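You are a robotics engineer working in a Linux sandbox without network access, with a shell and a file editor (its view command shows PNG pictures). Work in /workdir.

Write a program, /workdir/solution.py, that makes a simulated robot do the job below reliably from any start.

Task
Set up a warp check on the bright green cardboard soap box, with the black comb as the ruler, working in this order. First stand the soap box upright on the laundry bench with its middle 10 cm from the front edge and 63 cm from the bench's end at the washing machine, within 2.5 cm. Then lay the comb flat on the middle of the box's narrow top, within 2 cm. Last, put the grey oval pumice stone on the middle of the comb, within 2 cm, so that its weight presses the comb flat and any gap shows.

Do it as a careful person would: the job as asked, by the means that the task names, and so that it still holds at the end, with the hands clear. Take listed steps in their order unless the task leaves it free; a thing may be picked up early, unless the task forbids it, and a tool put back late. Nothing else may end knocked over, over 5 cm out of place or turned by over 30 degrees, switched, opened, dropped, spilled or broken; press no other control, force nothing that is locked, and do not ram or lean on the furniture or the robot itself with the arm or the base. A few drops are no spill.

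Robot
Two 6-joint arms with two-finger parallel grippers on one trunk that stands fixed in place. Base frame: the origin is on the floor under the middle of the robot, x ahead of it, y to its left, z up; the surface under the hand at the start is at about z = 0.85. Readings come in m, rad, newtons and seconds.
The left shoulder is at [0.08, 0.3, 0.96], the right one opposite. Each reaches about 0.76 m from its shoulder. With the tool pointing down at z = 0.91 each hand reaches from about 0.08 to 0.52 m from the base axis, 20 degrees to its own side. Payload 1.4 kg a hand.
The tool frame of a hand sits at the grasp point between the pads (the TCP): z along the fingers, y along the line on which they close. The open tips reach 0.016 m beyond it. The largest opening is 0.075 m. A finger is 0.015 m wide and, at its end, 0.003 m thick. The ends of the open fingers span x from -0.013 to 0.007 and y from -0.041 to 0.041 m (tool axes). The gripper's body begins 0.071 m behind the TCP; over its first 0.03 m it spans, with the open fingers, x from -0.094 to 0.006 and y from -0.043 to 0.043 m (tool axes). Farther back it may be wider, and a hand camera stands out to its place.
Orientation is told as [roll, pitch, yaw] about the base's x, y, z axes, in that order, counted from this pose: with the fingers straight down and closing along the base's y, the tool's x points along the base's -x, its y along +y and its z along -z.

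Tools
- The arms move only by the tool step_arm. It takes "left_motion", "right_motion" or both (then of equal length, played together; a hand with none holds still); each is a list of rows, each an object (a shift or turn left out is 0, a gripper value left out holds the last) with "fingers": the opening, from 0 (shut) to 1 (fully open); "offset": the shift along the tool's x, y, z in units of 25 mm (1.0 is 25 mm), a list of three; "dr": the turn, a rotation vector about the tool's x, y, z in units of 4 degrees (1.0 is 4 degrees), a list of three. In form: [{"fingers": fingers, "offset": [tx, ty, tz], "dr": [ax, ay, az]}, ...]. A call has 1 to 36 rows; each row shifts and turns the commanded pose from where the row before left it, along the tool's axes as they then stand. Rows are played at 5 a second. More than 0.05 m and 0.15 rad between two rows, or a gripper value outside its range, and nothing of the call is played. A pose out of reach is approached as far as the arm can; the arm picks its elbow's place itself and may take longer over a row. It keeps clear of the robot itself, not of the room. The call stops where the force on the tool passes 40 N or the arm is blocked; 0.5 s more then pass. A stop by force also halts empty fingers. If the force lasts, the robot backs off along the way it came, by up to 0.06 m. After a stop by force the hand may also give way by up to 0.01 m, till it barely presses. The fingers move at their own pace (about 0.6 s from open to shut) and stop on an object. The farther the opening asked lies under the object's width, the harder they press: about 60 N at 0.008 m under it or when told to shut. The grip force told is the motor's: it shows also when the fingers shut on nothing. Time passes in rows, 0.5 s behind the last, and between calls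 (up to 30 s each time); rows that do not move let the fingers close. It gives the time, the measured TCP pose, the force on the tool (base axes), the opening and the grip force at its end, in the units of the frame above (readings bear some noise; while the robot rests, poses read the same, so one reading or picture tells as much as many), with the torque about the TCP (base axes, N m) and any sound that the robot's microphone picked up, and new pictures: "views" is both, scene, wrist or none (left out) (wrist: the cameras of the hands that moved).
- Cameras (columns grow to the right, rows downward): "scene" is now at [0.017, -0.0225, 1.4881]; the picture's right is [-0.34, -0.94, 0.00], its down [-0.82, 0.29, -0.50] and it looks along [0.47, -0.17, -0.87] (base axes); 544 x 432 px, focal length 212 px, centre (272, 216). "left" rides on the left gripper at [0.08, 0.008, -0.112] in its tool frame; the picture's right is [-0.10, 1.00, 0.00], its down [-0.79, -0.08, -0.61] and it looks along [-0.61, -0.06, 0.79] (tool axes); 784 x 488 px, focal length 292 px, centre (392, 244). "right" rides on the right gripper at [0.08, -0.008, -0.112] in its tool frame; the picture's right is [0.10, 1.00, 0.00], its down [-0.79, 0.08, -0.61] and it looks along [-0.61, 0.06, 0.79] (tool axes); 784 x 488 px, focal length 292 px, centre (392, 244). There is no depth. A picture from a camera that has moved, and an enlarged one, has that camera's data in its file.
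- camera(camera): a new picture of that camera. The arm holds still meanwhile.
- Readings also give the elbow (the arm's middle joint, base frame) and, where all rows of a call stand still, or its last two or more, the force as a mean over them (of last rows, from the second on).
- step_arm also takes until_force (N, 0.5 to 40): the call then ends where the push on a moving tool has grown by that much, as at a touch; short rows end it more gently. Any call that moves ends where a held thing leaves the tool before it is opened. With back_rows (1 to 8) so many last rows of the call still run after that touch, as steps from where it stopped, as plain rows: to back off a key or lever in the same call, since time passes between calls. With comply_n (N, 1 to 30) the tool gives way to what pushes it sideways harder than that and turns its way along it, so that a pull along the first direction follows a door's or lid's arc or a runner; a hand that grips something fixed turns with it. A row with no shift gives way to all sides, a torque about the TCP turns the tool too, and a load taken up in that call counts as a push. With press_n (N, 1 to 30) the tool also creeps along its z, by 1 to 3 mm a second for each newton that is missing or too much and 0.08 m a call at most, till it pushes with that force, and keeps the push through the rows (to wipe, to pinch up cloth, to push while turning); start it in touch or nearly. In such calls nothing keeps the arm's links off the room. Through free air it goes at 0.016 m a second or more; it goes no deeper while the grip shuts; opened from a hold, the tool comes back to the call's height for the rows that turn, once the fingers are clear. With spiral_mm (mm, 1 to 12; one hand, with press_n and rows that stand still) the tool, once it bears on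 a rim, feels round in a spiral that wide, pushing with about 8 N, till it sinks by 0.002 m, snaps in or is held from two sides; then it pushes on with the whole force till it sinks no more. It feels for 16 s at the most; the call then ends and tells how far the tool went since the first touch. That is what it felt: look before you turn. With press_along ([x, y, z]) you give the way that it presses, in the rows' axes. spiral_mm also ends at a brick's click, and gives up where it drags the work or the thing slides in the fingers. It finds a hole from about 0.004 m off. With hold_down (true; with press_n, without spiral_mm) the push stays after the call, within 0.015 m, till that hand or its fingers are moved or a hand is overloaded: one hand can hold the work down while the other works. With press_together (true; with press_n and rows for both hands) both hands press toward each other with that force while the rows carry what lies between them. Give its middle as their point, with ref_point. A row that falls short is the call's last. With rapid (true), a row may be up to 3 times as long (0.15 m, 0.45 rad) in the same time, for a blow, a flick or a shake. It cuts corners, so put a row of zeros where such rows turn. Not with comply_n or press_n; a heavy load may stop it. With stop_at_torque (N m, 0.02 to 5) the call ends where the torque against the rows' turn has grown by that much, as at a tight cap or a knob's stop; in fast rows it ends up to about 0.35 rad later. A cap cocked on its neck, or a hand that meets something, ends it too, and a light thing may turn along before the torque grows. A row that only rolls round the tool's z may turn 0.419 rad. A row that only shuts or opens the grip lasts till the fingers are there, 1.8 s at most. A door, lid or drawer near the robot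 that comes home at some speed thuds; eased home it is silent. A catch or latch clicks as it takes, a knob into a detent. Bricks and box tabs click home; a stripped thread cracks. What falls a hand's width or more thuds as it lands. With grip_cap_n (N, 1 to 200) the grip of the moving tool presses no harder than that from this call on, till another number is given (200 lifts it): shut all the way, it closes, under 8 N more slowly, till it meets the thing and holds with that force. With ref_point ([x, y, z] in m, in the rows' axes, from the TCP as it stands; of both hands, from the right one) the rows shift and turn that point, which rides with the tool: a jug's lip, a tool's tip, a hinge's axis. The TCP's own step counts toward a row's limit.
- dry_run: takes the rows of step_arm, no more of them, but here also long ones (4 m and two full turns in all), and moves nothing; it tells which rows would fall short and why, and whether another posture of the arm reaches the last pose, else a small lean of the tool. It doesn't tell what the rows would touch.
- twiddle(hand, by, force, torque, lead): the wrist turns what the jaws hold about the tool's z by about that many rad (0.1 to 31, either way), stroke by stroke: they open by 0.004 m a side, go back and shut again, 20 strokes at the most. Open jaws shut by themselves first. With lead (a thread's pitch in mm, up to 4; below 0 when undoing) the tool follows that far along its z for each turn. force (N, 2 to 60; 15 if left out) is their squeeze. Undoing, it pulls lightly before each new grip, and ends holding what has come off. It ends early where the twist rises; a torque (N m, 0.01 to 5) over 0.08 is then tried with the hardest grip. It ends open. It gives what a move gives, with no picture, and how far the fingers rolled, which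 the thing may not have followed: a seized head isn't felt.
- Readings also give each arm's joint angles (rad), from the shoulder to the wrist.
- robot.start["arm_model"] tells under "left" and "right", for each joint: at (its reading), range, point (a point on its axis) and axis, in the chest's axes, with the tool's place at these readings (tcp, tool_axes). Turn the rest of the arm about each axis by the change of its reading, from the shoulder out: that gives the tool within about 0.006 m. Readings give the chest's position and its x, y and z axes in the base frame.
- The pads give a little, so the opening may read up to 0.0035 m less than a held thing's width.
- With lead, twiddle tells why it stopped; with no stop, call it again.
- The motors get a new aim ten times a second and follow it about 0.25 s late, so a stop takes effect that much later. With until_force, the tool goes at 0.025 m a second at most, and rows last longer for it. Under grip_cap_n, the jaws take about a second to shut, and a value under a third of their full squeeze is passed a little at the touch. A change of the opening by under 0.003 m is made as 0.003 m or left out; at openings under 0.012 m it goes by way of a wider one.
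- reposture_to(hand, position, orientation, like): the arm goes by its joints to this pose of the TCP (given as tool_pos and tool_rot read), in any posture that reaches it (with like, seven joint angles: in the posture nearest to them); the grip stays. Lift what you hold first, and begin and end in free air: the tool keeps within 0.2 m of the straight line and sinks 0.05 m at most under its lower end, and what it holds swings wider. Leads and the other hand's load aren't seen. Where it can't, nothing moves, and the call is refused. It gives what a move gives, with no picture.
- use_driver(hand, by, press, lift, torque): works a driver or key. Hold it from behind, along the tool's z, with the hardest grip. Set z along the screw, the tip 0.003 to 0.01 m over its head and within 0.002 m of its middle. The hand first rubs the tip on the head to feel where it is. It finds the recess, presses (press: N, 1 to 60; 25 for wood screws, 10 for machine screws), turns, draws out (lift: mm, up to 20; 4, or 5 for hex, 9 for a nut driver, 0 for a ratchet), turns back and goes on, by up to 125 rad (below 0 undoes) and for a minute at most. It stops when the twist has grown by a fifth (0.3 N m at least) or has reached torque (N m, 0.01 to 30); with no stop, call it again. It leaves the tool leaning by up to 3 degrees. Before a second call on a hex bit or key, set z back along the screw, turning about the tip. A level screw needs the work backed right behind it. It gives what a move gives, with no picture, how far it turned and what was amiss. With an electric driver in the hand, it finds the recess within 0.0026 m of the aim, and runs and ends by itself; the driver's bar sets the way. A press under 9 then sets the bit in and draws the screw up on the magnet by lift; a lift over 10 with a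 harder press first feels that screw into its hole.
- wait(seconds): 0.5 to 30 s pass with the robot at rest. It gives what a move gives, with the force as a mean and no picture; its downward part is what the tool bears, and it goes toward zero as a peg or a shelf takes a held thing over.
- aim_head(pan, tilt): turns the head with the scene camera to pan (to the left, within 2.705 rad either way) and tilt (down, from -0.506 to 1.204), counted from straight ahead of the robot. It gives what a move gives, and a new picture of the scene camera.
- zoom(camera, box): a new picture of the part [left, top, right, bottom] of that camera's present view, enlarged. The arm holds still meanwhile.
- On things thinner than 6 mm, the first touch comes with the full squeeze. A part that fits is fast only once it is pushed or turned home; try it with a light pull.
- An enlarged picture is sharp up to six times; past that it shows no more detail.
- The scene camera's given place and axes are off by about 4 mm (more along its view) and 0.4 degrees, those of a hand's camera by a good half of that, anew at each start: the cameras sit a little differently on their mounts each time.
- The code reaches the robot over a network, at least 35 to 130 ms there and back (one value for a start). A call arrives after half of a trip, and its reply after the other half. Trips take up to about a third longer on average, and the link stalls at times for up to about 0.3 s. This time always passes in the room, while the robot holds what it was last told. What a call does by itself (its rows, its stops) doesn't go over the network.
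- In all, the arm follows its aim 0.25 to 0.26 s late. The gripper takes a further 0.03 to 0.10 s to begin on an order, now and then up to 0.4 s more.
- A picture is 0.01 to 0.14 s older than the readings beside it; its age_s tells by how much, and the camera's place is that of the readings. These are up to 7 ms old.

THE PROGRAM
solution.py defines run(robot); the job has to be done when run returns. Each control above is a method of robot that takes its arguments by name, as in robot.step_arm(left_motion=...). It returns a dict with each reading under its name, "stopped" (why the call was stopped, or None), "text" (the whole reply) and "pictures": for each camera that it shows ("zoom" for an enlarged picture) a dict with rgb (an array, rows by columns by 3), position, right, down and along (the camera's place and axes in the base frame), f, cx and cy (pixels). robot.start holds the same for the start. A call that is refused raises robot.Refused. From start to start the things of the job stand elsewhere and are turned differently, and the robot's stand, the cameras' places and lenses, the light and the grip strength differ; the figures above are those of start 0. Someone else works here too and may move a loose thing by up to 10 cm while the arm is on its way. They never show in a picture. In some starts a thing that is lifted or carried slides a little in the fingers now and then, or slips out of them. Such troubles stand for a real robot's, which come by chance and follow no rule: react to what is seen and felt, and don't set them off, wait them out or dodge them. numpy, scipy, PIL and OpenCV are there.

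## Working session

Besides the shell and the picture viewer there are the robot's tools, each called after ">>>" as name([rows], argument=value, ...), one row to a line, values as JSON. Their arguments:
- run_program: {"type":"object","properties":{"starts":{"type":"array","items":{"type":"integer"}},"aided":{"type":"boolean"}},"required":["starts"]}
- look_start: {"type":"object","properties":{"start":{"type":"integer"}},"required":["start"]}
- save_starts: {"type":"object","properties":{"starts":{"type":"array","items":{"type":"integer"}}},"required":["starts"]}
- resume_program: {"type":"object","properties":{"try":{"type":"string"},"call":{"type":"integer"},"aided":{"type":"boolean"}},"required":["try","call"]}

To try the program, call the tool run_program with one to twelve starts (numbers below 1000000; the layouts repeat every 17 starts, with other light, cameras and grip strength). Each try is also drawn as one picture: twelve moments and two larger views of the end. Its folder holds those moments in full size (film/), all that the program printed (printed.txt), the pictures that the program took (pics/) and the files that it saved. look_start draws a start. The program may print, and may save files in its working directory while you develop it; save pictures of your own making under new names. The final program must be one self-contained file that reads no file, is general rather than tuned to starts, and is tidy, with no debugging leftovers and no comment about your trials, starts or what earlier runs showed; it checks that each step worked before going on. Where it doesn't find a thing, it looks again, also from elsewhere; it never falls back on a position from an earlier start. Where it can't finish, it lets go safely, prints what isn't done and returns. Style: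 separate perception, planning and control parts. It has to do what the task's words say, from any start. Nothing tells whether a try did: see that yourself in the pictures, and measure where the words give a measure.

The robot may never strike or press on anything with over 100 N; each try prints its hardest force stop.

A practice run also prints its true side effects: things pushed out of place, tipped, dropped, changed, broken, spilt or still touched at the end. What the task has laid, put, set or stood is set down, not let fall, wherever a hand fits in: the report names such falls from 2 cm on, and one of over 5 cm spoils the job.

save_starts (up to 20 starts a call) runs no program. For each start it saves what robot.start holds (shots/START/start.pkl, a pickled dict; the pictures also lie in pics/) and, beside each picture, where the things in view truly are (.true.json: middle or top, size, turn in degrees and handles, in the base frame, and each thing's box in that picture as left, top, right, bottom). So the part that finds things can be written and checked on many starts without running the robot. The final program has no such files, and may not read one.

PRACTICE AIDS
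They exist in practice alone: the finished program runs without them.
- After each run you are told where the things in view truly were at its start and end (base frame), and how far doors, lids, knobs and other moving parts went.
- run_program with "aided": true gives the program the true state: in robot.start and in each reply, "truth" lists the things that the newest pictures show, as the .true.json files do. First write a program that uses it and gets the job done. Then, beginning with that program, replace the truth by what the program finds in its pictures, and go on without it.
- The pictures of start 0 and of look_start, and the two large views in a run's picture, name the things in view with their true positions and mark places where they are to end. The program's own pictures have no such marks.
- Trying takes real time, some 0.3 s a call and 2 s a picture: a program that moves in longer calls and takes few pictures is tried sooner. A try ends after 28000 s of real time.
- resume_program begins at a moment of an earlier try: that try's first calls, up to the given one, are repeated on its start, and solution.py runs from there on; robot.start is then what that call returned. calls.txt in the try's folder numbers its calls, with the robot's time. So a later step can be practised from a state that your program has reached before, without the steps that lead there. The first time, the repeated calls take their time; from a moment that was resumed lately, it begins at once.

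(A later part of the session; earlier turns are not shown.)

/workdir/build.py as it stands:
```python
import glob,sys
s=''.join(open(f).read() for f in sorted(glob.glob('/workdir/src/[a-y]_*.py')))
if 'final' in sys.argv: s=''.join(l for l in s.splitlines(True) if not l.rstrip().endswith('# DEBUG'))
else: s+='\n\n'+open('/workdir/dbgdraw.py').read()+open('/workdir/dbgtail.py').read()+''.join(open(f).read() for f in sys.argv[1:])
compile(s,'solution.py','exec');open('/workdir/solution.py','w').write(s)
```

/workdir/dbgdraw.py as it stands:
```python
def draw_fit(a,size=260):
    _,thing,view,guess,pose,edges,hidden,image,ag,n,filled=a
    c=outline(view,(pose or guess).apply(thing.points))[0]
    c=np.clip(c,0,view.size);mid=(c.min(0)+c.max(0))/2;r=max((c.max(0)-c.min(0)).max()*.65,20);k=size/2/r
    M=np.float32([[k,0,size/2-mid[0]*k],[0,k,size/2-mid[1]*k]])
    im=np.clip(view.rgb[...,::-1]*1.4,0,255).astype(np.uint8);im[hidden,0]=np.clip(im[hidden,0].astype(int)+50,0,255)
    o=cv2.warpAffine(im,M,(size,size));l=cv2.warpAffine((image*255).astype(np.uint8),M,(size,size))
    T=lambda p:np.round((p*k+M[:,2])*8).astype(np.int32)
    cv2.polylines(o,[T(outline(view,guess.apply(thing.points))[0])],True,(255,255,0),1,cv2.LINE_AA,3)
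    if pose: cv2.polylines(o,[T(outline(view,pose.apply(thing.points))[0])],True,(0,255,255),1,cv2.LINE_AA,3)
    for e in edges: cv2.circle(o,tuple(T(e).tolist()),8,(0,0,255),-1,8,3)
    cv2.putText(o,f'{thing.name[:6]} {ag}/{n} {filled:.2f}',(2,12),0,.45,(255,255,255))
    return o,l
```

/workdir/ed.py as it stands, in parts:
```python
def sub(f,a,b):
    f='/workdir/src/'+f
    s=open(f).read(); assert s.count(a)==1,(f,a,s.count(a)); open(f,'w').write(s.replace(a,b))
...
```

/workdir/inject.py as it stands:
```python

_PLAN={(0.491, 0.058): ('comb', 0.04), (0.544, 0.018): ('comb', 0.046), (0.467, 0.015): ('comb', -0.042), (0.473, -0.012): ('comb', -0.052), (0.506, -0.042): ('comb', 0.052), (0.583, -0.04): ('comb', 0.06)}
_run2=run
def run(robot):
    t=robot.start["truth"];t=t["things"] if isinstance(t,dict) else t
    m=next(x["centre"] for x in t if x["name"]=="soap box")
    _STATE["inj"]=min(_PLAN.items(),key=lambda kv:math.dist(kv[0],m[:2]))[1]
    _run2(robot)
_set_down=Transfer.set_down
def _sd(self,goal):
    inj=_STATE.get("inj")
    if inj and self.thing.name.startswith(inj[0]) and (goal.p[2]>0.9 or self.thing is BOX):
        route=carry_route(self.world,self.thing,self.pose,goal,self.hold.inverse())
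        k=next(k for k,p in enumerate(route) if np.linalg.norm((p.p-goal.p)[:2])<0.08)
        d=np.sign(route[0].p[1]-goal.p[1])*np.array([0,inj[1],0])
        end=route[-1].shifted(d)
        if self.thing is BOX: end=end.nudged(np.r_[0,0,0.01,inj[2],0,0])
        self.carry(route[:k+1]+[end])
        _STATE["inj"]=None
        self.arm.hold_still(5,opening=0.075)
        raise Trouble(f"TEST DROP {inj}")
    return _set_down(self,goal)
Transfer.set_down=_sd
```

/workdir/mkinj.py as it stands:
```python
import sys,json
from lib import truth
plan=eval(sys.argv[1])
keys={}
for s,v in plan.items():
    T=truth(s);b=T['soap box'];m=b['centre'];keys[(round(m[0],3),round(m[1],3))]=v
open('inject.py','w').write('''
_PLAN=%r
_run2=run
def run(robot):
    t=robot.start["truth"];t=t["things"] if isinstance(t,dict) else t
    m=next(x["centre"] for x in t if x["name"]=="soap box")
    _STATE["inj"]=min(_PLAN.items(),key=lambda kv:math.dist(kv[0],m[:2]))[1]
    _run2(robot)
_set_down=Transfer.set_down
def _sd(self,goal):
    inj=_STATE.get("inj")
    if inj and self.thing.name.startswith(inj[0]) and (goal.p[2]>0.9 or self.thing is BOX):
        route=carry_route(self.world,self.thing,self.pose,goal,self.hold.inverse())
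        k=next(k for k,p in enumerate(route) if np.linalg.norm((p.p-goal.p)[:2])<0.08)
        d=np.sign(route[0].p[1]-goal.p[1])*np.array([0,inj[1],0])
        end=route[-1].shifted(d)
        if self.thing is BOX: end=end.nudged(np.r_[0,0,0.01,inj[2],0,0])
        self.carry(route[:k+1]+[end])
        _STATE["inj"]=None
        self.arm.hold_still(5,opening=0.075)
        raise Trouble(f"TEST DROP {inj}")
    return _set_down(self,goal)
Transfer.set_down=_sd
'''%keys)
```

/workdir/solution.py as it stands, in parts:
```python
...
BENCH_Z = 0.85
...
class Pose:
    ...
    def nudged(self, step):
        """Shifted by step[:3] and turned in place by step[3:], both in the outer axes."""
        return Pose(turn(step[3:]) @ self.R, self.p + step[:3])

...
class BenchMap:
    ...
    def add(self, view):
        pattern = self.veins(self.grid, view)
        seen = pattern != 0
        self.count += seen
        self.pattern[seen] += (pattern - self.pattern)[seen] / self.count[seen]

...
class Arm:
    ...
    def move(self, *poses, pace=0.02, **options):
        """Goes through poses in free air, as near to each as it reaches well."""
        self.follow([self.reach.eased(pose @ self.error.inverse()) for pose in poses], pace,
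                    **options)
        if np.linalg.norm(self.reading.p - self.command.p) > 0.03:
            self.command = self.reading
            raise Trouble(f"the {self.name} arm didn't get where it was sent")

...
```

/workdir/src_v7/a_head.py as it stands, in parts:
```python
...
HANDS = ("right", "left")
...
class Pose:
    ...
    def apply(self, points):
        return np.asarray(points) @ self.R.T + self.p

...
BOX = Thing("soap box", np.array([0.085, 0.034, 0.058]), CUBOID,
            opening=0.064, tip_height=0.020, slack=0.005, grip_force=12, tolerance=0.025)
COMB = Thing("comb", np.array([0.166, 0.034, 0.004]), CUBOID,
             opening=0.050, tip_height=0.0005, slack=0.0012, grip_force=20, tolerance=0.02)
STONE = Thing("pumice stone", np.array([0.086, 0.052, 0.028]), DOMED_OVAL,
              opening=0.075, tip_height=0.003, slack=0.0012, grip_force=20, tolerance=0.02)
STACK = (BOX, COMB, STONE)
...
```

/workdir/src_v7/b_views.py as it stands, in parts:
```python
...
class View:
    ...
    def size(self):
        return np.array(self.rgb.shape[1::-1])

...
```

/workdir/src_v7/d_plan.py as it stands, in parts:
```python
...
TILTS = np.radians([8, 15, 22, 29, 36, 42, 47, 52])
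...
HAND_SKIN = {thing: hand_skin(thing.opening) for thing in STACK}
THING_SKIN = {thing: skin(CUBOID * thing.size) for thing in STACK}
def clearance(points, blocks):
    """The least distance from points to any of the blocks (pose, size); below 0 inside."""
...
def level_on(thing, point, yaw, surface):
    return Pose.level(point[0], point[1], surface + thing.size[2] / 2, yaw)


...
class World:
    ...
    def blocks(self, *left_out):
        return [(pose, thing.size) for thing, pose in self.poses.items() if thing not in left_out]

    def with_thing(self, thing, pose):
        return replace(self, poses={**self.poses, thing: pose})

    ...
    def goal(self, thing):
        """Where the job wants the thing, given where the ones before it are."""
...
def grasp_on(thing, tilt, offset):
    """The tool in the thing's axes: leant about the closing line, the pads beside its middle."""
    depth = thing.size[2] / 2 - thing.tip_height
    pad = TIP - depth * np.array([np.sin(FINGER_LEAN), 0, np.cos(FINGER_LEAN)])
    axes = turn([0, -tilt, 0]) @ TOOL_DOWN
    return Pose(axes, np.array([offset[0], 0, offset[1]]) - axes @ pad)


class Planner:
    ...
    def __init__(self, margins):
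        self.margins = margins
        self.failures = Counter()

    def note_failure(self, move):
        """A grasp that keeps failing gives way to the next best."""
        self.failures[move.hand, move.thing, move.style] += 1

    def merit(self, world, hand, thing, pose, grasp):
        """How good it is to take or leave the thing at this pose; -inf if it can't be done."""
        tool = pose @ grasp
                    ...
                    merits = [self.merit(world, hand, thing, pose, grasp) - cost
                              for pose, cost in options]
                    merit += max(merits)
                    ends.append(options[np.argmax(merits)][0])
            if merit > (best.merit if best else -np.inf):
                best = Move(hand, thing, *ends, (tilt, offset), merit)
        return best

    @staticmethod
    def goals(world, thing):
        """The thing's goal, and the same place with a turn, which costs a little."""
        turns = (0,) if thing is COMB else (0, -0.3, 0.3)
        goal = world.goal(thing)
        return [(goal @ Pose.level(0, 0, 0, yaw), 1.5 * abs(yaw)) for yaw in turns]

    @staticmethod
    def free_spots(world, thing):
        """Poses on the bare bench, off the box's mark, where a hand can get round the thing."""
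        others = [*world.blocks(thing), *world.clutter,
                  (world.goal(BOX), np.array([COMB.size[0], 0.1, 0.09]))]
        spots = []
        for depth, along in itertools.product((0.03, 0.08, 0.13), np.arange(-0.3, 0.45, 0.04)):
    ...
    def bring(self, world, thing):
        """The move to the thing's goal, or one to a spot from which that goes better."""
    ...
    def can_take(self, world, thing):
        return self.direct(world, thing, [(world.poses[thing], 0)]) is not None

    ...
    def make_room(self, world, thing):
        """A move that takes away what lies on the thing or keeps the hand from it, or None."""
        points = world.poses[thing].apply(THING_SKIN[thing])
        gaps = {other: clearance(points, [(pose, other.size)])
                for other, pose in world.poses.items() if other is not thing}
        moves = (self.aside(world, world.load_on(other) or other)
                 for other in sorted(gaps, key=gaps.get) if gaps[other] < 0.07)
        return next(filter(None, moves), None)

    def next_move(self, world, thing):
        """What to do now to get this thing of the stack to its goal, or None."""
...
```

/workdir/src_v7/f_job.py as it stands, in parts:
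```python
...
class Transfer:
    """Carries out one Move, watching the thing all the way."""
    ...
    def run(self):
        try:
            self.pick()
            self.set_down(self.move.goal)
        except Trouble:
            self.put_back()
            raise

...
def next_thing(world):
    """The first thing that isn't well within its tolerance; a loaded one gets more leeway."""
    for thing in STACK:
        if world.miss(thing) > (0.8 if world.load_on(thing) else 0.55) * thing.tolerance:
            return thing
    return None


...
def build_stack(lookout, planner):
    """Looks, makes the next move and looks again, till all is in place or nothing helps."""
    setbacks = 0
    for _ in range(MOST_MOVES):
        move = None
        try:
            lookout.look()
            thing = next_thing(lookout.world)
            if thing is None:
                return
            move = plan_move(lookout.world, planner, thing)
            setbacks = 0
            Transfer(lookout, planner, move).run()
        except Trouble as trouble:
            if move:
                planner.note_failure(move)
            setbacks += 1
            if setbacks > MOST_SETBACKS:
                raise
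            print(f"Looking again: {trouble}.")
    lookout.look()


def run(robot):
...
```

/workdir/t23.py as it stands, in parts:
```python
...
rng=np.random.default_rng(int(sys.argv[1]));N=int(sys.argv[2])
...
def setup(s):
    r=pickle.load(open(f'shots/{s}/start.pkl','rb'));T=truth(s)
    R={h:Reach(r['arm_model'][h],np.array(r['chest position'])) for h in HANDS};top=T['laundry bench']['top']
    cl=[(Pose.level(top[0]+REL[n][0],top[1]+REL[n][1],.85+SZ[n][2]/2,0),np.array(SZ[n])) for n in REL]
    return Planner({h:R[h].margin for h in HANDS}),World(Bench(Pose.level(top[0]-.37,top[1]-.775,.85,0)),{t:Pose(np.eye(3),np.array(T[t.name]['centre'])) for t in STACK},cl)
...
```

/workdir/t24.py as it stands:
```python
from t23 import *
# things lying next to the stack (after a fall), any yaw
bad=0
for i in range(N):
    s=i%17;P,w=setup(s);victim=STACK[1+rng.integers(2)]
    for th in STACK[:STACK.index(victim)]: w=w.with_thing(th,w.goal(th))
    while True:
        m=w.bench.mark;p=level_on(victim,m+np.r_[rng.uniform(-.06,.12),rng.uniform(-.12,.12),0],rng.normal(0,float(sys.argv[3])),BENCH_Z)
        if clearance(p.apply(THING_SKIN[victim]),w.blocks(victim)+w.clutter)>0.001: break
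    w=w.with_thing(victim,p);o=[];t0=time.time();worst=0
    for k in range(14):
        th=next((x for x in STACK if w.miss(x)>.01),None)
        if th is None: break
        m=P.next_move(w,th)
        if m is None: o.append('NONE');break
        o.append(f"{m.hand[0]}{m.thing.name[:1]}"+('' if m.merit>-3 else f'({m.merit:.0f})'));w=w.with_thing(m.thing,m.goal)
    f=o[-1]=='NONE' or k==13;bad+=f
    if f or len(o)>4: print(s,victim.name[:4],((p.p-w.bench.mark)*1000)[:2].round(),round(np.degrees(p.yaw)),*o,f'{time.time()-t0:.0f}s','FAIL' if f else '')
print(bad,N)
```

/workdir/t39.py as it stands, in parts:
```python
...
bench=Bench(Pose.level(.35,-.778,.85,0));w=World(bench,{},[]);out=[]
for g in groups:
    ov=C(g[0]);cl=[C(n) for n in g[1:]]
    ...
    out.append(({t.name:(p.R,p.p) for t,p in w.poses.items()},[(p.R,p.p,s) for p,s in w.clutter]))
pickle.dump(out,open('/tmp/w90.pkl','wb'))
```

```bash
cd /workdir && sed -i 's/^for g in groups:/for g in [g for g in groups if len(g)>1]:/' t39.py && python3 t39.py 2>&1 | sed 's/np.float64//g'; cat t23.py
```

```text
021_zoom 5 {'pumi': ([0.5528, 0.1406, 0.864], (0.1)), 'comb': ([0.5356, -0.2686, 0.852], (-0.0)), 'soap': ([0.4736, -0.0112, 0.879], (-0.1))}
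047_zoom 4 {'pumi': ([0.5528, 0.1406, 0.864], (0.0)), 'comb': ([0.5356, -0.2686, 0.852], (-0.0)), 'soap': ([0.4495, -0.1458, 0.879], (-0.3))}
072_zoom 4 {'pumi': ([0.5528, 0.1407, 0.864], (-0.1)), 'comb': ([0.4497, -0.1457, 0.91], (-0.6)), 'soap': ([0.449, -0.145, 0.879], (-1.2))}
098_zoom 4 {'pumi': ([0.4221, -0.004, 0.864], (-0.1)), 'comb': ([0.4498, -0.1457, 0.91], (-0.5)), 'soap': ([0.4489, -0.1449, 0.879], (-1.2))}
116_zoom 5 {'pumi': ([0.4282, -0.0659, 0.864], (2.7)), 'comb': ([0.4496, -0.1457, 0.91], (-0.6)), 'soap': ([0.449, -0.145, 0.879], (-1.3))}
139_zoom 4 {'pumi': ([0.4292, -0.0639, 0.864], (1.2)), 'comb': ([0.4599, -0.245, 0.852], (0.4)), 'soap': ([0.4494, -0.1458, 0.879], (-0.3))}
162_zoom 4 {'pumi': ([0.4285, -0.0662, 0.864], (2.0)), 'comb': ([0.4485, -0.1456, 0.91], (-0.6)), 'soap': ([0.4492, -0.145, 0.879], (-1.2))}
183_zoom 4 {'pumi': ([0.428, -0.0657, 0.864], (4.5)), 'comb': ([0.4618, -0.2444, 0.852], (-0.1)), 'soap': ([0.4494, -0.1458, 0.879], (-0.3))}
205_zoom 4 {'pumi': ([0.4285, -0.0656, 0.864], (3.5)), 'comb': ([0.4478, -0.1448, 0.91], (-0.4)), 'soap': ([0.4493, -0.145, 0.879], (-1.1))}
226_zoom 4 {'pumi': ([0.4284, -0.0672, 0.864], (-1.0)), 'comb': ([0.4591, -0.2455, 0.852], (0.2)), 'soap': ([0.4494, -0.1458, 0.879], (-0.3))}
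247_zoom 4 {'pumi': ([0.4285, -0.0664, 0.864], (1.0)), 'comb': ([0.4485, -0.1457, 0.91], (-0.6)), 'soap': ([0.4497, -0.1452, 0.879], (-1.1))}
269_zoom 4 {'pumi': ([0.4279, -0.0656, 0.864], (4.4)), 'comb': ([0.4613, -0.2473, 0.852], (-0.1)), 'soap': ([0.4494, -0.1458, 0.879], (-0.2))}
289_zoom 4 {'pumi': ([0.4286, -0.0654, 0.864], (3.8)), 'comb': ([0.4479, -0.1447, 0.91], (-0.1)), 'soap': ([0.4499, -0.1452, 0.879], (-1.0))}
309_zoom 4 {'pumi': ([0.4282, -0.0664, 0.864], (2.8)), 'comb': ([0.4623, -0.2458, 0.852], (0.2)), 'soap': ([0.4494, -0.1458, 0.879], (-0.3))}
331_zoom 4 {'pumi': ([0.4284, -0.0653, 0.864], (4.2)), 'comb': ([0.4485, -0.1454, 0.91], (-0.8)), 'soap': ([0.4495, -0.1451, 0.879], (-1.1))}
349_zoom 4 {'pumi': ([0.4279, -0.0664, 0.864], (3.3)), 'comb': ([0.4608, -0.2461, 0.852], (-0.3)), 'soap': ([0.4494, -0.1458, 0.879], (-0.3))}
369_zoom 4 {'pumi': ([0.4284, -0.0657, 0.864], (3.3)), 'comb': ([0.4487, -0.1451, 0.91], (-0.5)), 'soap': ([0.4494, -0.145, 0.879], (-1.2))}
387_zoom 4 {'pumi': ([0.4284, -0.0672, 0.864], (-0.9)), 'comb': ([0.4622, -0.2458, 0.852], (-0.3)), 'soap': ([0.4494, -0.1458, 0.879], (-0.3))}
405_zoom 4 {'pumi': ([0.4285, -0.0658, 0.864], (3.0)), 'comb': ([0.4478, -0.1447, 0.91], (-0.5)), 'soap': ([0.4497, -0.1452, 0.879], (-1.0))}
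419_zoom 6 {'pumi': ([0.4283, -0.0672, 0.864], (-1.1)), 'comb': ([0.4558, -0.2272, 0.852], (-12.4)), 'soap': ([0.4494, -0.1458, 0.879], (-0.3))}
441_zoom 4 {'pumi': ([0.4281, -0.0655, 0.864], (4.3)), 'comb': ([0.4491, -0.1456, 0.91], (-0.2)), 'soap': ([0.4499, -0.1461, 0.879], (-0.2))}
462_zoom 4 {'pumi': ([0.4508, -0.1463, 0.926], (-0.2)), 'comb': ([0.449, -0.1458, 0.91], (-0.3)), 'soap': ([0.4498, -0.1486, 0.879], (-3.0))}
from lib import *
# planner Monte Carlo: one thing is displaced by 5..10 cm just before it is taken
rng=np.random.default_rng(int(sys.argv[1]));N=int(sys.argv[2])
CL={'olive soap bar':(.09,.055,.03),'stain brush':(.09,.04,.035),'dosing cup':(.075,.075,.098),'rechargeable battery':(.05,.014,.014),'reading glasses':(.04,.14,.02),'bangle':(.07,.07,.008),'finger ring':(.02,.02,.008)}
REL={'olive soap bar':(-.05,-.235),'stain brush':(-.055,-.125),'dosing cup':(-.03,-.355),'b1':(-.06,-.031),'b2':(-.045,.049),'reading glasses':(-.045,.375),'bangle':(-.04,.225),'finger ring':(-.07,.145)}
SZ={'olive soap bar':(.055,.09,.03),'stain brush':(.04,.09,.035),'dosing cup':(.075,.075,.098),'b1':(.05,.014,.014),'b2':(.05,.014,.014),'reading glasses':(.04,.14,.02),'bangle':(.07,.07,.008),'finger ring':(.02,.02,.008)}
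def setup(s):
    r=pickle.load(open(f'shots/{s}/start.pkl','rb'));T=truth(s)
    R={h:Reach(r['arm_model'][h],np.array(r['chest position'])) for h in HANDS};top=T['laundry bench']['top']
    cl=[(Pose.level(top[0]+REL[n][0],top[1]+REL[n][1],.85+SZ[n][2]/2,0),np.array(SZ[n])) for n in REL]
    return Planner({h:R[h].margin for h in HANDS}),World(Bench(Pose.level(top[0]-.37,top[1]-.775,.85,0)),{t:Pose(np.eye(3),np.array(T[t.name]['centre'])) for t in STACK},cl)
if __name__=='__main__':
  bad=0;low=0
  for i in range(N):
    s=i%17;P,w=setup(s);victim=STACK[rng.integers(3)];skip=rng.integers(2) if victim is STONE else 0;o=[];moved=None
    for k in range(9):
        th=next((x for x in STACK if w.miss(x)>.01),None)
        if th is None: break
        m=P.next_move(w,th)
        if m is None: o.append('NONE');break
        if m.thing is victim and moved is None:
            if skip: skip-=1
            else:
                for _ in range(200):
                    a=rng.uniform(0,6.283);p=w.poses[victim].shifted(rng.uniform(.05,.1)*np.array([np.cos(a),np.sin(a),0]))
                    if clearance(p.apply(THING_SKIN[victim]),w.blocks(victim)+w.clutter)>float(sys.argv[3]) and w.bench.depth(p.p)>.03: break
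                moved=p;w=w.with_thing(victim,p);o.append(f'<{victim.name[:4]}->{p.p[:2].round(3)}>');continue
        o.append(f"{m.hand[0]} {m.thing.name[:4]} t{np.degrees(m.style[0]):.0f} {m.goal.p[:2].round(2)} m{m.merit:.1f}");w=w.with_thing(m.thing,m.goal)
        if m.merit<-4: low+=1
    if o[-1]=='NONE' or k==8: bad+=1;print(s,' | '.join(o[-3:]),{t.name[:4]:p.p[:2].round(2).tolist() for t,p in w.poses.items()})
  print(bad,low,N)
```

```bash
cd /workdir && cat > t40.py <<'EOF'
import sys;sys.argv=['x','0','0']
from t23 import *
P,w0=setup(5)
for poses,cl in pickle.load(open('/tmp/w90.pkl','rb'))[4:10]:
    w=World(w0.bench,{t:Pose(*poses[t.name]) for t in STACK},[(Pose(R,p),s) for R,p,s in cl])
    th=next_thing(w);m=P.next_move(w,th)
    g=w if th is STONE else w.with_thing(COMB,w.goal(COMB))
    print(th.name,'->',m.hand,m.thing.name,np.degrees(m.style[0]).round(),m.goal.p.round(3),round(m.merit,1),'| can_take',P.can_take(g,STONE),'bring',bool(P.bring(g,STONE)), 'can_take now',P.can_take(w,STONE))
    for ww in (g,replace(w,poses={BOX:w.poses[BOX],STONE:w.poses[STONE]})):
      print('   room',[round(1000*clearance((w.poses[STONE]@grasp_on(STONE,t,(0,0))).apply(HAND_SKIN[STONE]),ww.blocks(STONE)),1) for t in TILTS])
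    print('   marg',[[round(P.margins[h](w.poses[STONE]@grasp_on(STONE,t,(0,0))),2) for t in TILTS] for h in HANDS])
EOF
python3 t40.py | sed 's/np.float64//g'
```

```text
pumice stone -> right comb 22.0 [ 0.463 -0.25   0.852] -2.9 | can_take False bring False can_take now False
   room [(2.2), (1.8), (0.6), (0.2), (0.1), (-1.8), (-1.7), (-1.0)]
   room [(2.2), (1.8), (1.5), (3.2), (2.9), (2.6), (2.7), (2.9)]
   marg [[(0.5), (0.68), (0.85), (1.03), (1.16), (1.05), (0.96), (0.87)], [(-0.3), (0.03), (0.35), (0.56), (0.73), (0.85), (0.88), (0.81)]]
comb -> right comb 22.0 [ 0.449 -0.146  0.91 ] 0.0 | can_take True bring True can_take now True
   room [(6.0), (5.1), (3.7), (3.5), (3.4), (1.3), (-1.2), (2.2)]
   room [(6.0), (5.9), (5.8), (7.0), (5.9), (6.8), (7.0), (7.2)]
   marg [[(0.49), (0.67), (0.84), (1.01), (1.18), (1.07), (0.98), (0.89)], [(-0.3), (0.06), (0.37), (0.58), (0.75), (0.88), (0.9), (0.83)]]
pumice stone -> right comb 22.0 [ 0.463 -0.25   0.852] -2.9 | can_take False bring False can_take now False
   room [(2.2), (1.9), (0.5), (0.2), (0.3), (-1.8), (-1.7), (-1.0)]
   room [(2.2), (1.9), (1.8), (3.3), (3.0), (2.8), (3.0), (3.3)]
   marg [[(0.5), (0.67), (0.85), (1.02), (1.17), (1.05), (0.96), (0.88)], [(-0.3), (0.03), (0.35), (0.56), (0.73), (0.86), (0.89), (0.82)]]
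comb -> right comb 22.0 [ 0.449 -0.146  0.91 ] 0.0 | can_take True bring True can_take now True
   room [(3.6), (3.1), (0.5), (-0.1), (-0.4), (-1.8), (-1.7), (-1.0)]
   room [(3.6), (3.1), (2.7), (3.9), (4.2), (3.2), (3.6), (3.9)]
   marg [[(0.5), (0.68), (0.86), (1.04), (1.15), (1.04), (0.94), (0.86)], [(-0.3), (0.03), (0.34), (0.54), (0.71), (0.83), (0.86), (0.79)]]
pumice stone -> right comb 22.0 [ 0.463 -0.25   0.852] -2.9 | can_take False bring False can_take now False
   room [(2.6), (2.2), (0.3), (-0.4), (-0.8), (-1.8), (-1.7), (-1.0)]
   room [(2.6), (2.2), (1.8), (3.6), (3.3), (2.9), (2.7), (3.0)]
   marg [[(0.5), (0.68), (0.85), (1.03), (1.16), (1.04), (0.95), (0.87)], [(-0.3), (0.03), (0.34), (0.55), (0.72), (0.84), (0.87), (0.8)]]
comb -> right comb 22.0 [ 0.449 -0.146  0.91 ] 0.0 | can_take True bring True can_take now True
   room [(3.2), (3.3), (1.4), (1.4), (1.8), (-0.1), (0.9), (0.6)]
   room [(3.2), (3.3), (4.1), (4.2), (4.2), (4.5), (4.8), (5.0)]
   marg [[(0.49), (0.67), (0.84), (1.0), (1.17), (1.07), (0.98), (0.9)], [(-0.3), (0.03), (0.37), (0.59), (0.76), (0.89), (0.92), (0.85)]]
```

```bash
cd /workdir && cat > t41.py <<'EOF'
from t23 import *
# planner MC with measuring noise: a thing lies near the stack, about where the room gets tight
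def seen(w):
    return replace(w,poses={t:p.nudged(np.r_[rng.normal(0,.0008,2),0,0,0,rng.normal(0,.04 if t is STONE else .008)]) for t,p in w.poses.items()})
import collections;H=collections.Counter()
for i in range(N):
    s=i%17;P,w=setup(s);victim=STACK[1+(rng.random()<.7)]
    for th in STACK[:STACK.index(victim)]: w=w.with_thing(th,w.goal(th))
    while True:
        m=w.bench.mark;d=rng.uniform(.07,.09) if victim is STONE else rng.uniform(.035,.07)
        p=level_on(victim,m+np.r_[rng.uniform(-.04,.06),d*rng.choice([-1,1]),0],rng.normal(0,.1),BENCH_Z)
        if clearance(p.apply(THING_SKIN[victim]),w.blocks(victim)+w.clutter)>0.001: break
    w=w.with_thing(victim,p);o=[]
    for k in range(14):
        v=seen(w);th=next_thing(v)
        if th is None: break
        m=P.next_move(v,th)
        if m is None: o.append('NONE');continue
        o.append(f"{m.hand[0]}{m.thing.name[:1]}"+('' if m.merit>-4 else f'({m.merit:.0f})'));w=w.with_thing(m.thing,m.goal)
        if hasattr(P,'note_success'): P.note_success(m)
    H[len(o)]+=1
    if len(o)>6 or 'NONE' in o: print(s,victim.name[:4],((p.p-w.bench.mark)*1000)[:2].round(),round(np.degrees(p.yaw)),*o,'FAIL' if th else '',flush=True)
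print(sorted(H.items()))
EOF
(timeout 500 python3 t41.py 1 34 > /tmp/before.txt 2>&1 &); sleep 8
cat > /tmp/e4.py <<'EOF'
import sys; sys.path.insert(0,'/workdir')
from ed import *
sub('d_plan.py','''        self.failures = Counter()

''','''        self.failures = Counter()
        # Things that room was made for. They are moved before the stack is built up again.
        self.hemmed_in = set()

    def note_success(self, move):
        self.hemmed_in.discard(move.thing)

''')
sub('d_plan.py','''        goal = world.goal(thing)
        if clearance(goal.apply(THING_SKIN[thing]), [(world.poses[other], other.size)]) < 0.025:
            return True
''','''        goal = world.goal(thing)
        gap = clearance(goal.apply(THING_SKIN[thing]), [(world.poses[other], other.size)])
        if gap < 0.025 or other in self.hemmed_in:
            return True
''')
sub('d_plan.py','''        points = world.poses[thing].apply(THING_SKIN[thing])
        gaps =''','''        self.hemmed_in.add(thing)
        points = world.poses[thing].apply(THING_SKIN[thing])
        gaps =''')
sub('f_job.py','''            Transfer(lookout, planner, move).run()
''','''            Transfer(lookout, planner, move).run()
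            planner.note_success(move)
''')
EOF
python3 /tmp/e4.py; timeout 500 python3 t41.py 1 34 > /tmp/after.txt 2>&1; sleep 30; echo BEFORE; cat /tmp/before.txt; echo AFTER; cat /tmp/after.txt
```

```text
BEFORE
15 pumi [ 47. -79.] 1 rc rs rs rs rs rs rs rc rp 
[(1, 16), (2, 2), (3, 9), (6, 6), (9, 1)]
AFTER
[(1, 15), (2, 2), (3, 9), (4, 1), (6, 7)]
```

```bash
cd /workdir && sed -i 's/;w=w.with_thing(m.thing,m.goal)$/;w=w.with_thing(m.thing,m.goal);P.note_success(m)/' t23.py t24.py && grep -c note_success t23.py t24.py && (timeout 570 python3 t41.py 2 120 > /tmp/a.txt 2>&1 &); cd /workdir; timeout 280 python3 t24.py 3 51 0.6 > /tmp/b.txt 2>&1; timeout 280 python3 t23.py 4 68 0.005 > /tmp/c.txt 2>&1; sleep 5; for f in a b c; do echo == $f; cat /tmp/$f.txt | cut -c1-200; done
```

```text
t23.py:1
t24.py:1
== a
[(1, 47), (2, 4), (3, 35), (4, 8), (6, 26)]
== b
2 pumi [57. 47.] -7 rc rs rp rs rc rp 1s 
6 pumi [74. 53.] -33 rc rs rp rs rc rp 0s 
10 pumi [-28.  59.] 2 rc rs(-3) lp(-3) rs rc lp rp 1s 
14 pumi [-45. -74.] -36 rc rs rp rs rc rp 0s 
4 pumi [68. 57.] -23 rc rs rp rs rc rp 0s 
7 pumi [24. 74.] 19 rc rs rp rs rc rp 1s 
11 pumi [-48. -69.] -28 rc rs rp rs rc rp 0s 
0 51
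== c
13 r pumi t22 [ 0.47 -0.01] m-0.3 | r soap t22 [ 0.5  -0.15] m0.0 | r comb t22 [ 0.5  -0.15] m0.0 {'soap': [0.5, -0.15], 'comb': [0.5, -0.15], 'pumi': [0.47, -0.01]}
1 0 68
```

```bash
cd /workdir && sed -i 's/for k in range(9):/for k in range(14):/; s/or k==8: bad+=1;print(s,. | ..join(o\[-3:\])/or k>=8: bad+=1;print(s,k," | ".join(o)/' t23.py && (timeout 500 python3 t23.py 5 170 0.005 > /tmp/b.txt 2>&1 &) ; cd /workdir; timeout 500 python3 t23.py 4 170 0.005 > /tmp/c.txt 2>&1; sleep 20; cat /tmp/b.txt /tmp/c.txt | cut -c1-520
```

```text
0 10 r soap t42 [ 0.45 -0.15] m-1.1 | r comb t15 [ 0.45 -0.15] m-0.2 | l pumi t22 [ 0.42 -0.01] m0.0 | <pumi->[ 0.45  -0.081]> | r comb t22 [ 0.46 -0.25] m-2.9 | r soap t22 [ 0.47 -0.33] m-2.7 | r pumi t22 [ 0.47 -0.01] m-0.4 | r soap t22 [ 0.45 -0.15] m0.0 | r comb t22 [ 0.45 -0.15] m0.0 | r pumi t22 [ 0.45 -0.15] m0.0 {'soap': [0.45, -0.15], 'comb': [0.45, -0.15], 'pumi': [0.45, -0.15]}
13 8 r soap t42 [ 0.5  -0.15] m-1.1 | r comb t22 [ 0.5  -0.15] m0.0 | l pumi t22 [ 0.47 -0.01] m-0.1 | <pumi->[ 0.436 -0.091]> | r comb t22 [ 0.51 -0.25] m-2.9 | r pumi t36 [ 0.47 -0.01] m-2.0 | r comb t22 [ 0.5  -0.15] m0.0 | r pumi t22 [ 0.5  -0.15] m0.0 {'soap': [0.5, -0.15], 'comb': [0.5, -0.15], 'pumi': [0.5, -0.15]}
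16 13 r soap t22 [ 0.45 -0.15] m0.0 | r comb t22 [ 0.45 -0.15] m0.0 | l pumi t22 [ 0.42 -0.01] m0.0 | <pumi->[ 0.453 -0.088]> | r comb t22 [ 0.46 -0.25] m-2.9 | r soap t22 [ 0.42 -0.01] m-3.3 | r soap t22 [ 0.42 -0.01] m-0.6 | r soap t22 [ 0.42 -0.01] m-0.6 | r soap t22 [ 0.42 -0.01] m-0.6 | r soap t22 [ 0.42 -0.01] m-0.6 | r soap t22 [ 0.42 -0.01] m-0.6 | r soap t22 [ 0.42 -0.01] m-0.6 | r soap t22 [ 0.42 -0.01] m-0.6 | r soap t22 [ 0.42 -0.01] m-0.6 {'soap': [0.42, -0.01], 'comb': [0.46, -0.25], 'pumi': [0.45, -0
7 11 r soap t22 [ 0.4 -0.1] m0.0 | r comb t22 [ 0.4 -0.1] m0.0 | l pumi t22 [0.37 0.04] m0.0 | <pumi->[ 0.352 -0.043]> | r comb t22 [ 0.41 -0.2 ] m-2.9 | r soap t22 [0.37 0.04] m-3.2 | l pumi t22 [0.47 0.12] m-2.8 | r soap t22 [ 0.4 -0.1] m0.0 | r comb t22 [ 0.4 -0.1] m0.0 | l pumi t22 [0.37 0.04] m0.0 | r pumi t22 [ 0.4 -0.1] m0.0 {'soap': [0.4, -0.1], 'comb': [0.4, -0.1], 'pumi': [0.4, -0.1]}
4 0 170
13 10 r soap t42 [ 0.5  -0.15] m-1.1 | r comb t22 [ 0.5  -0.15] m0.0 | l pumi t22 [ 0.47 -0.01] m-0.1 | <pumi->[ 0.473 -0.079]> | r comb t22 [ 0.51 -0.25] m-2.9 | r soap t22 [ 0.52 -0.33] m-2.5 | r pumi t22 [ 0.47 -0.01] m-0.3 | r soap t22 [ 0.5  -0.15] m0.0 | r comb t22 [ 0.5  -0.15] m0.0 | r pumi t22 [ 0.5  -0.15] m0.0 {'soap': [0.5, -0.15], 'comb': [0.5, -0.15], 'pumi': [0.5, -0.15]}
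5 8 r soap t22 [ 0.45 -0.15] m0.0 | r comb t22 [ 0.45 -0.15] m0.0 | l pumi t22 [ 0.42 -0.01] m0.0 | <pumi->[ 0.408 -0.074]> | r comb t22 [ 0.46 -0.25] m-2.9 | r pumi t36 [ 0.42 -0.01] m-3.5 | r comb t22 [ 0.45 -0.15] m0.0 | r pumi t22 [ 0.45 -0.15] m0.0 {'soap': [0.45, -0.15], 'comb': [0.45, -0.15], 'pumi': [0.45, -0.15]}
3 10 r soap t22 [ 0.45 -0.15] m-0.2 | r comb t22 [ 0.45 -0.15] m0.0 | l pumi t22 [ 0.42 -0.01] m0.0 | <pumi->[ 0.427 -0.091]> | r comb t22 [ 0.46 -0.25] m-2.9 | r soap t22 [ 0.42 -0.01] m-3.3 | r pumi t22 [ 0.42 -0.33] m-3.6 | r soap t22 [ 0.45 -0.15] m0.0 | r comb t22 [ 0.45 -0.15] m0.0 | r pumi t22 [ 0.45 -0.15] m0.0 {'soap': [0.45, -0.15], 'comb': [0.45, -0.15], 'pumi': [0.45, -0.15]}
3 0 170
```

```bash
cd /workdir && cat > /tmp/e5.py <<'EOF'
import sys; sys.path.insert(0,'/workdir')
from ed import *
sub('d_plan.py','''    @staticmethod
    def free_spots(world, thing):
        """Poses on the bare bench, off the box's mark, where a hand can get round the thing."""
        others = [*world.blocks(thing), *world.clutter,
                  (world.goal(BOX), np.array([COMB.size[0], 0.1, 0.09]))]
''','''    def free_spots(self, world, thing):
        """Poses on the bare bench, off the box's mark and well away from what is hemmed in."""
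        others = [(pose, other.size + (0.08 if other in self.hemmed_in else 0))
                  for other, pose in world.poses.items() if other is not thing]
        others += [*world.clutter, (world.goal(BOX), np.array([COMB.size[0], 0.1, 0.09]))]
''')
EOF
python3 /tmp/e5.py; sed -i 's/or k>=8: bad/or k>=12: bad/' t23.py; (timeout 560 python3 t23.py 5 340 0.005 > /tmp/b.txt 2>&1 &) ; cd /workdir; timeout 280 python3 t41.py 7 170 > /tmp/a.txt 2>&1;  timeout 280 python3 t24.py 8 170 0.5 > /tmp/c.txt 2>&1; sleep 10; cat /tmp/a.txt /tmp/b.txt | cut -c1-520; grep -v " rc rs rp rs rc rp " /tmp/c.txt
```

```text
[(1, 73), (2, 4), (3, 45), (4, 9), (6, 39)]
14 pumi [ 73. -45.] 36 rc(-3) rs rp rs rc rp 1s 
15 pumi [-21.  58.] -9 rc rs(-3) rp rs rc rp 0s 
15 pumi [109.  31.] 20 rc(-3) rs rp rs rc rp 0s 
4 pumi [93. 74.] -69 rc rs NONE 0s FAIL
16 pumi [11. 59.] 13 rc rs(-3) rp rs rc rp 0s 
3 pumi [-32. -53.] -7 rc rs(-3) rp rs rc rp 0s 
7 pumi [70. 31.] -39 rc(-3) rs rp rs rc rp 0s 
1 170
```

```bash
cd /workdir && cat /tmp/b.txt | cut -c1-520; pgrep -fa t23; python3 t40.py | grep -v "^   " | head -3; python3 mkinj.py "{5:('pumice',0.080),16:('pumice',0.062),3:('pumice',0.076),12:('pumice',0.083)}" && python3 build.py inject.py
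```

```text
8861 timeout 560 python3 t23.py 5 340 0.005
pumice stone -> right comb 22.0 [ 0.463 -0.25   0.852] -2.9 | can_take False bring False can_take now False
comb -> right pumice stone 29.0 [ 0.423 -0.01   0.864] -2.5 | can_take True bring True can_take now True
pumice stone -> right comb 22.0 [ 0.463 -0.25   0.852] -2.9 | can_take False bring False can_take now False
```

>>> run_program(starts=[5,16,3,12], aided=true)

```text
start 5: the program ran to its end; ended at 246 s after 130 calls; force stops 0; side effects: none; picture: runs/022_start5/film.png
truly, at the start (base frame, m): soap box middle [0.473, -0.012, 0.879], turned 0.0 degrees; laundry bench top [0.72, -0.005, 0.85], turned -90.0 degrees; comb middle [0.534, -0.27, 0.852], turned 0.0 degrees; pumice stone middle [0.552, 0.14, 0.864], turned 0.0 degrees; olive soap bar middle [0.67, -0.24, 0.865], turned -96.0 degrees; reading glasses middle [0.675, 0.37, 0.858], turned -86.0 degrees; bangle middle [0.68, 0.22, 0.854], turned -90.0 degrees; dosing cup middle [0.69, -0.36, 0.899], turned -90.0 degrees; finger ring middle [0.65, 0.14, 0.854], turned -90.0 degrees; cleaning cloth middle [0.487, -0.592, 0.851], its own corners [[0.371, -0.483, 0.851], [0.377, -0.701, 0.851], [0.597, -0.696, 0.851], [0.591, -0.478, 0.851]], 100% lying open; stain brush middle [0.665, -0.13, 0.867], turned -82.0 degrees; top peg drawer middle [0.571, 0.52, 0.656], slid to 0.0 (shut 0.0, open 0.43); rechargeable battery middle [0.66, -0.036, 0.857], turned -90.0 degrees; rechargeable battery middle [0.675, 0.044, 0.857], turned -90.0 degrees; capsule bowl middle [0.71, -0.52, 0.876], turned -90.0 degrees; top mending drawer middle [0.571, 0.04, 0.656], slid to 0.0 (shut 0.0, open 0.43)
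truly, at the end (base frame, m): soap box middle [0.45, -0.147, 0.879], turned 1.0 degrees; laundry bench top [0.72, -0.005, 0.85], turned -90.0 degrees; comb middle [0.447, -0.147, 0.91], turned 0.0 degrees; pumice stone middle [0.45, -0.149, 0.926], turned 0.0 degrees; cleaning cloth middle [0.487, -0.592, 0.851], its own corners [[0.371, -0.483, 0.851], [0.377, -0.701, 0.851], [0.597, -0.696, 0.851], [0.591, -0.478, 0.851]], 100% lying open
truly, parts that move: top peg drawer slides from 0 (shut) to 430 (open) mm: 0 at the start, 0 to 0 on the way, 0 at the end; top mending drawer slides from 0 (shut) to 430 (open) mm: 0 at the start, 0 to 0 on the way, 0 at the end; ultrasonic start button slides from 0 (shut) to 3 (open) mm: -0 at the start, -0 to -0 on the way, -0 at the end; hand washer crank turns from 0 (shut) to 360 (open) degrees: 0 at the start, 0 to 0 on the way, 0 at the end; left charger spring contact slides from 0 (shut) to 4 (open) mm: -0 at the start, -0 to -0 on the way, -0 at the end; right charger spring contact slides from 0 (shut) to 4 (open) mm: -0 at the start, -0 to -0 on the way, -0 at the end; dosing scale tare button slides from 0 (shut) to 2 (open) mm: -0 at the start, -0 to -0 on the way, -0 at the end; right arm of the reading glasses turns from 0 (shut) to 92 (open) degrees: -0 at the start, -0 to -0 on the way, -0 at the end
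Looking again: the soap box is no longer where it was.
Looking again: TEST DROP ('pumice', 0.08).
The warp check is set up.

start 16: the program ran to its end; ended at 430 s after 221 calls; force stops 0; side effects: none; picture: runs/022_start16/film.png
truly, at the start (base frame, m): soap box middle [0.479, -0.036, 0.879], turned 0.0 degrees; laundry bench top [0.72, -0.005, 0.85], turned -90.0 degrees; comb middle [0.448, -0.34, 0.852], turned 0.0 degrees; pumice stone middle [0.577, 0.22, 0.864], turned 0.0 degrees; olive soap bar middle [0.67, -0.24, 0.865], turned -96.0 degrees; reading glasses middle [0.675, 0.37, 0.858], turned -86.0 degrees; bangle middle [0.68, 0.22, 0.854], turned -90.0 degrees; dosing cup middle [0.69, -0.36, 0.899], turned -90.0 degrees; finger ring middle [0.65, 0.14, 0.854], turned -90.0 degrees; cleaning cloth middle [0.487, -0.592, 0.851], its own corners [[0.371, -0.483, 0.851], [0.377, -0.701, 0.851], [0.597, -0.696, 0.851], [0.591, -0.478, 0.851]], 100% lying open; stain brush middle [0.665, -0.13, 0.867], turned -82.0 degrees; top peg drawer middle [0.571, 0.52, 0.656], slid to 0.0 (shut 0.0, open 0.43); rechargeable battery middle [0.675, 0.044, 0.857], turned -90.0 degrees; rechargeable battery middle [0.66, -0.036, 0.857], turned -90.0 degrees; capsule bowl middle [0.71, -0.52, 0.876], turned -90.0 degrees; top mending drawer middle [0.571, 0.04, 0.656], slid to 0.0 (shut 0.0, open 0.43)
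truly, at the end (base frame, m): soap box middle [0.447, -0.147, 0.879], turned 0.0 degrees; laundry bench top [0.72, -0.005, 0.85], turned -90.0 degrees; comb middle [0.446, -0.145, 0.91], turned -1.0 degrees; pumice stone middle [0.449, -0.147, 0.926], turned 0.0 degrees; cleaning cloth middle [0.487, -0.592, 0.851], its own corners [[0.371, -0.483, 0.851], [0.377, -0.701, 0.851], [0.597, -0.696, 0.851], [0.591, -0.478, 0.851]], 100% lying open
truly, parts that move: top peg drawer slides from 0 (shut) to 430 (open) mm: 0 at the start, 0 to 0 on the way, 0 at the end; top mending drawer slides from 0 (shut) to 430 (open) mm: 0 at the start, 0 to 0 on the way, 0 at the end; ultrasonic start button slides from 0 (shut) to 3 (open) mm: -0 at the start, -0 to -0 on the way, -0 at the end; hand washer crank turns from 0 (shut) to 360 (open) degrees: 0 at the start, 0 to 0 on the way, 0 at the end; right charger spring contact slides from 0 (shut) to 4 (open) mm: -0 at the start, -0 to -0 on the way, -0 at the end; left charger spring contact slides from 0 (shut) to 4 (open) mm: -0 at the start, -0 to -0 on the way, -0 at the end; dosing scale tare button slides from 0 (shut) to 2 (open) mm: -0 at the start, -0 to -0 on the way, -0 at the end; left detergent cupboard door turns from 0 (shut) to 105 (open) degrees: 0 at the start, 0 to 0 on the way, 0 at the end
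Looking again: the comb is no longer where it was.
Looking again: TEST DROP ('pumice', 0.062).
The warp check is set up.

start 3: the program ran to its end; ended at 242 s after 126 calls; force stops 0; side effects: none; picture: runs/022_start3/film.png
truly, at the start (base frame, m): soap box middle [0.506, -0.042, 0.879], turned 0.0 degrees; laundry bench top [0.72, -0.005, 0.85], turned -90.0 degrees; comb middle [0.498, -0.31, 0.852], turned 0.0 degrees; pumice stone middle [0.485, 0.277, 0.864], turned 0.0 degrees; olive soap bar middle [0.67, -0.24, 0.865], turned -96.0 degrees; reading glasses middle [0.675, 0.37, 0.858], turned -86.0 degrees; bangle middle [0.68, 0.22, 0.854], turned -90.0 degrees; dosing cup middle [0.69, -0.36, 0.899], turned -90.0 degrees; finger ring middle [0.65, 0.14, 0.854], turned -90.0 degrees; cleaning cloth middle [0.487, -0.592, 0.851], its own corners [[0.371, -0.483, 0.851], [0.377, -0.701, 0.851], [0.597, -0.696, 0.851], [0.591, -0.478, 0.851]], 100% lying open; stain brush middle [0.665, -0.13, 0.867], turned -82.0 degrees; top peg drawer middle [0.571, 0.52, 0.656], slid to 0.0 (shut 0.0, open 0.43); rechargeable battery middle [0.66, -0.036, 0.857], turned -90.0 degrees; rechargeable battery middle [0.675, 0.044, 0.857], turned -90.0 degrees; capsule bowl middle [0.71, -0.52, 0.876], turned -90.0 degrees; top mending drawer middle [0.571, 0.04, 0.656], slid to 0.0 (shut 0.0, open 0.43)
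truly, at the end (base frame, m): soap box middle [0.448, -0.147, 0.879], turned 0.0 degrees; laundry bench top [0.72, -0.005, 0.85], turned -90.0 degrees; comb middle [0.445, -0.148, 0.91], turned 0.0 degrees; pumice stone middle [0.448, -0.148, 0.926], turned 0.0 degrees; cleaning cloth middle [0.487, -0.592, 0.851], its own corners [[0.371, -0.483, 0.851], [0.377, -0.701, 0.851], [0.597, -0.696, 0.851], [0.591, -0.478, 0.851]], 100% lying open
truly, parts that move: top peg drawer slides from 0 (shut) to 430 (open) mm: 0 at the start, 0 to 0 on the way, 0 at the end; top mending drawer slides from 0 (shut) to 430 (open) mm: 0 at the start, 0 to 0 on the way, 0 at the end; right arm of the reading glasses turns from 0 (shut) to 92 (open) degrees: -0 at the start, -0 to -0 on the way, -0 at the end; left arm of the reading glasses turns from 0 (shut) to 92 (open) degrees: -0 at the start, -0 to -0 on the way, -0 at the end; ultrasonic start button slides from 0 (shut) to 3 (open) mm: -0 at the start, -0 to -0 on the way, -0 at the end; hand washer crank turns from 0 (shut) to 360 (open) degrees: 0 at the start, 0 to 0 on the way, 0 at the end; right charger spring contact slides from 0 (shut) to 4 (open) mm: -0 at the start, -0 to -0 on the way, -0 at the end; left charger spring contact slides from 0 (shut) to 4 (open) mm: -0 at the start, -0 to -0 on the way, -0 at the end
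Looking again: the soap box is no longer where it was.
Looking again: TEST DROP ('pumice', 0.076).
The warp check is set up.

start 12: the program ran to its end; ended at 227 s after 121 calls; force stops 0; side effects: none; picture: runs/022_start12/film.png
truly, at the start (base frame, m): soap box middle [0.583, -0.04, 0.879], turned 0.0 degrees; laundry bench top [0.77, -0.055, 0.85], turned -90.0 degrees; comb middle [0.527, -0.342, 0.852], turned 0.0 degrees; pumice stone middle [0.444, 0.142, 0.864], turned 0.0 degrees; olive soap bar middle [0.72, -0.29, 0.865], turned -96.0 degrees; reading glasses middle [0.725, 0.32, 0.858], turned -86.0 degrees; right arm of the reading glasses middle [0.731, 0.321, 0.865], turned to -0.0 degrees (shut 0.0, open 92.0); left arm of the reading glasses middle [0.731, 0.32, 0.859], turned to -0.0 degrees (shut 0.0, open 92.0); stain brush middle [0.715, -0.18, 0.867], turned -82.0 degrees; bangle middle [0.73, 0.17, 0.854], turned -90.0 degrees; dosing cup middle [0.74, -0.41, 0.899], turned -90.0 degrees; top peg drawer middle [0.621, 0.47, 0.656], slid to 0.0 (shut 0.0, open 0.43); finger ring middle [0.7, 0.09, 0.854], turned -90.0 degrees; cleaning cloth middle [0.537, -0.642, 0.851], its own corners [[0.421, -0.533, 0.851], [0.427, -0.751, 0.851], [0.647, -0.746, 0.851], [0.641, -0.528, 0.851]], 100% lying open; rechargeable battery middle [0.71, -0.086, 0.857], turned -90.0 degrees; top mending drawer middle [0.621, -0.01, 0.656], slid to 0.0 (shut 0.0, open 0.43)
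truly, at the end (base frame, m): soap box middle [0.501, -0.196, 0.879], turned 0.0 degrees; laundry bench top [0.77, -0.055, 0.85], turned -90.0 degrees; comb middle [0.499, -0.195, 0.91], turned 0.0 degrees; pumice stone middle [0.5, -0.195, 0.926], turned 0.0 degrees
truly, parts that move: right arm of the reading glasses turns from 0 (shut) to 92 (open) degrees: -0 at the start, -0 to -0 on the way, -0 at the end; left arm of the reading glasses turns from 0 (shut) to 92 (open) degrees: -0 at the start, -0 to -0 on the way, -0 at the end; top peg drawer slides from 0 (shut) to 430 (open) mm: 0 at the start, 0 to 0 on the way, 0 at the end; top mending drawer slides from 0 (shut) to 430 (open) mm: 0 at the start, 0 to 0 on the way, 0 at the end; ultrasonic start button slides from 0 (shut) to 3 (open) mm: -0 at the start, -0 to -0 on the way, -0 at the end; hand washer crank turns from 0 (shut) to 360 (open) degrees: 0 at the start, 0 to 0 on the way, 0 at the end; right charger spring contact slides from 0 (shut) to 4 (open) mm: -0 at the start, -0 to -0 on the way, -0 at the end; dosing scale tare button slides from 0 (shut) to 2 (open) mm: -0 at the start, -0 to -0 on the way, -0 at the end
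Looking again: TEST DROP ('pumice', 0.083).
The warp check is set up.
```

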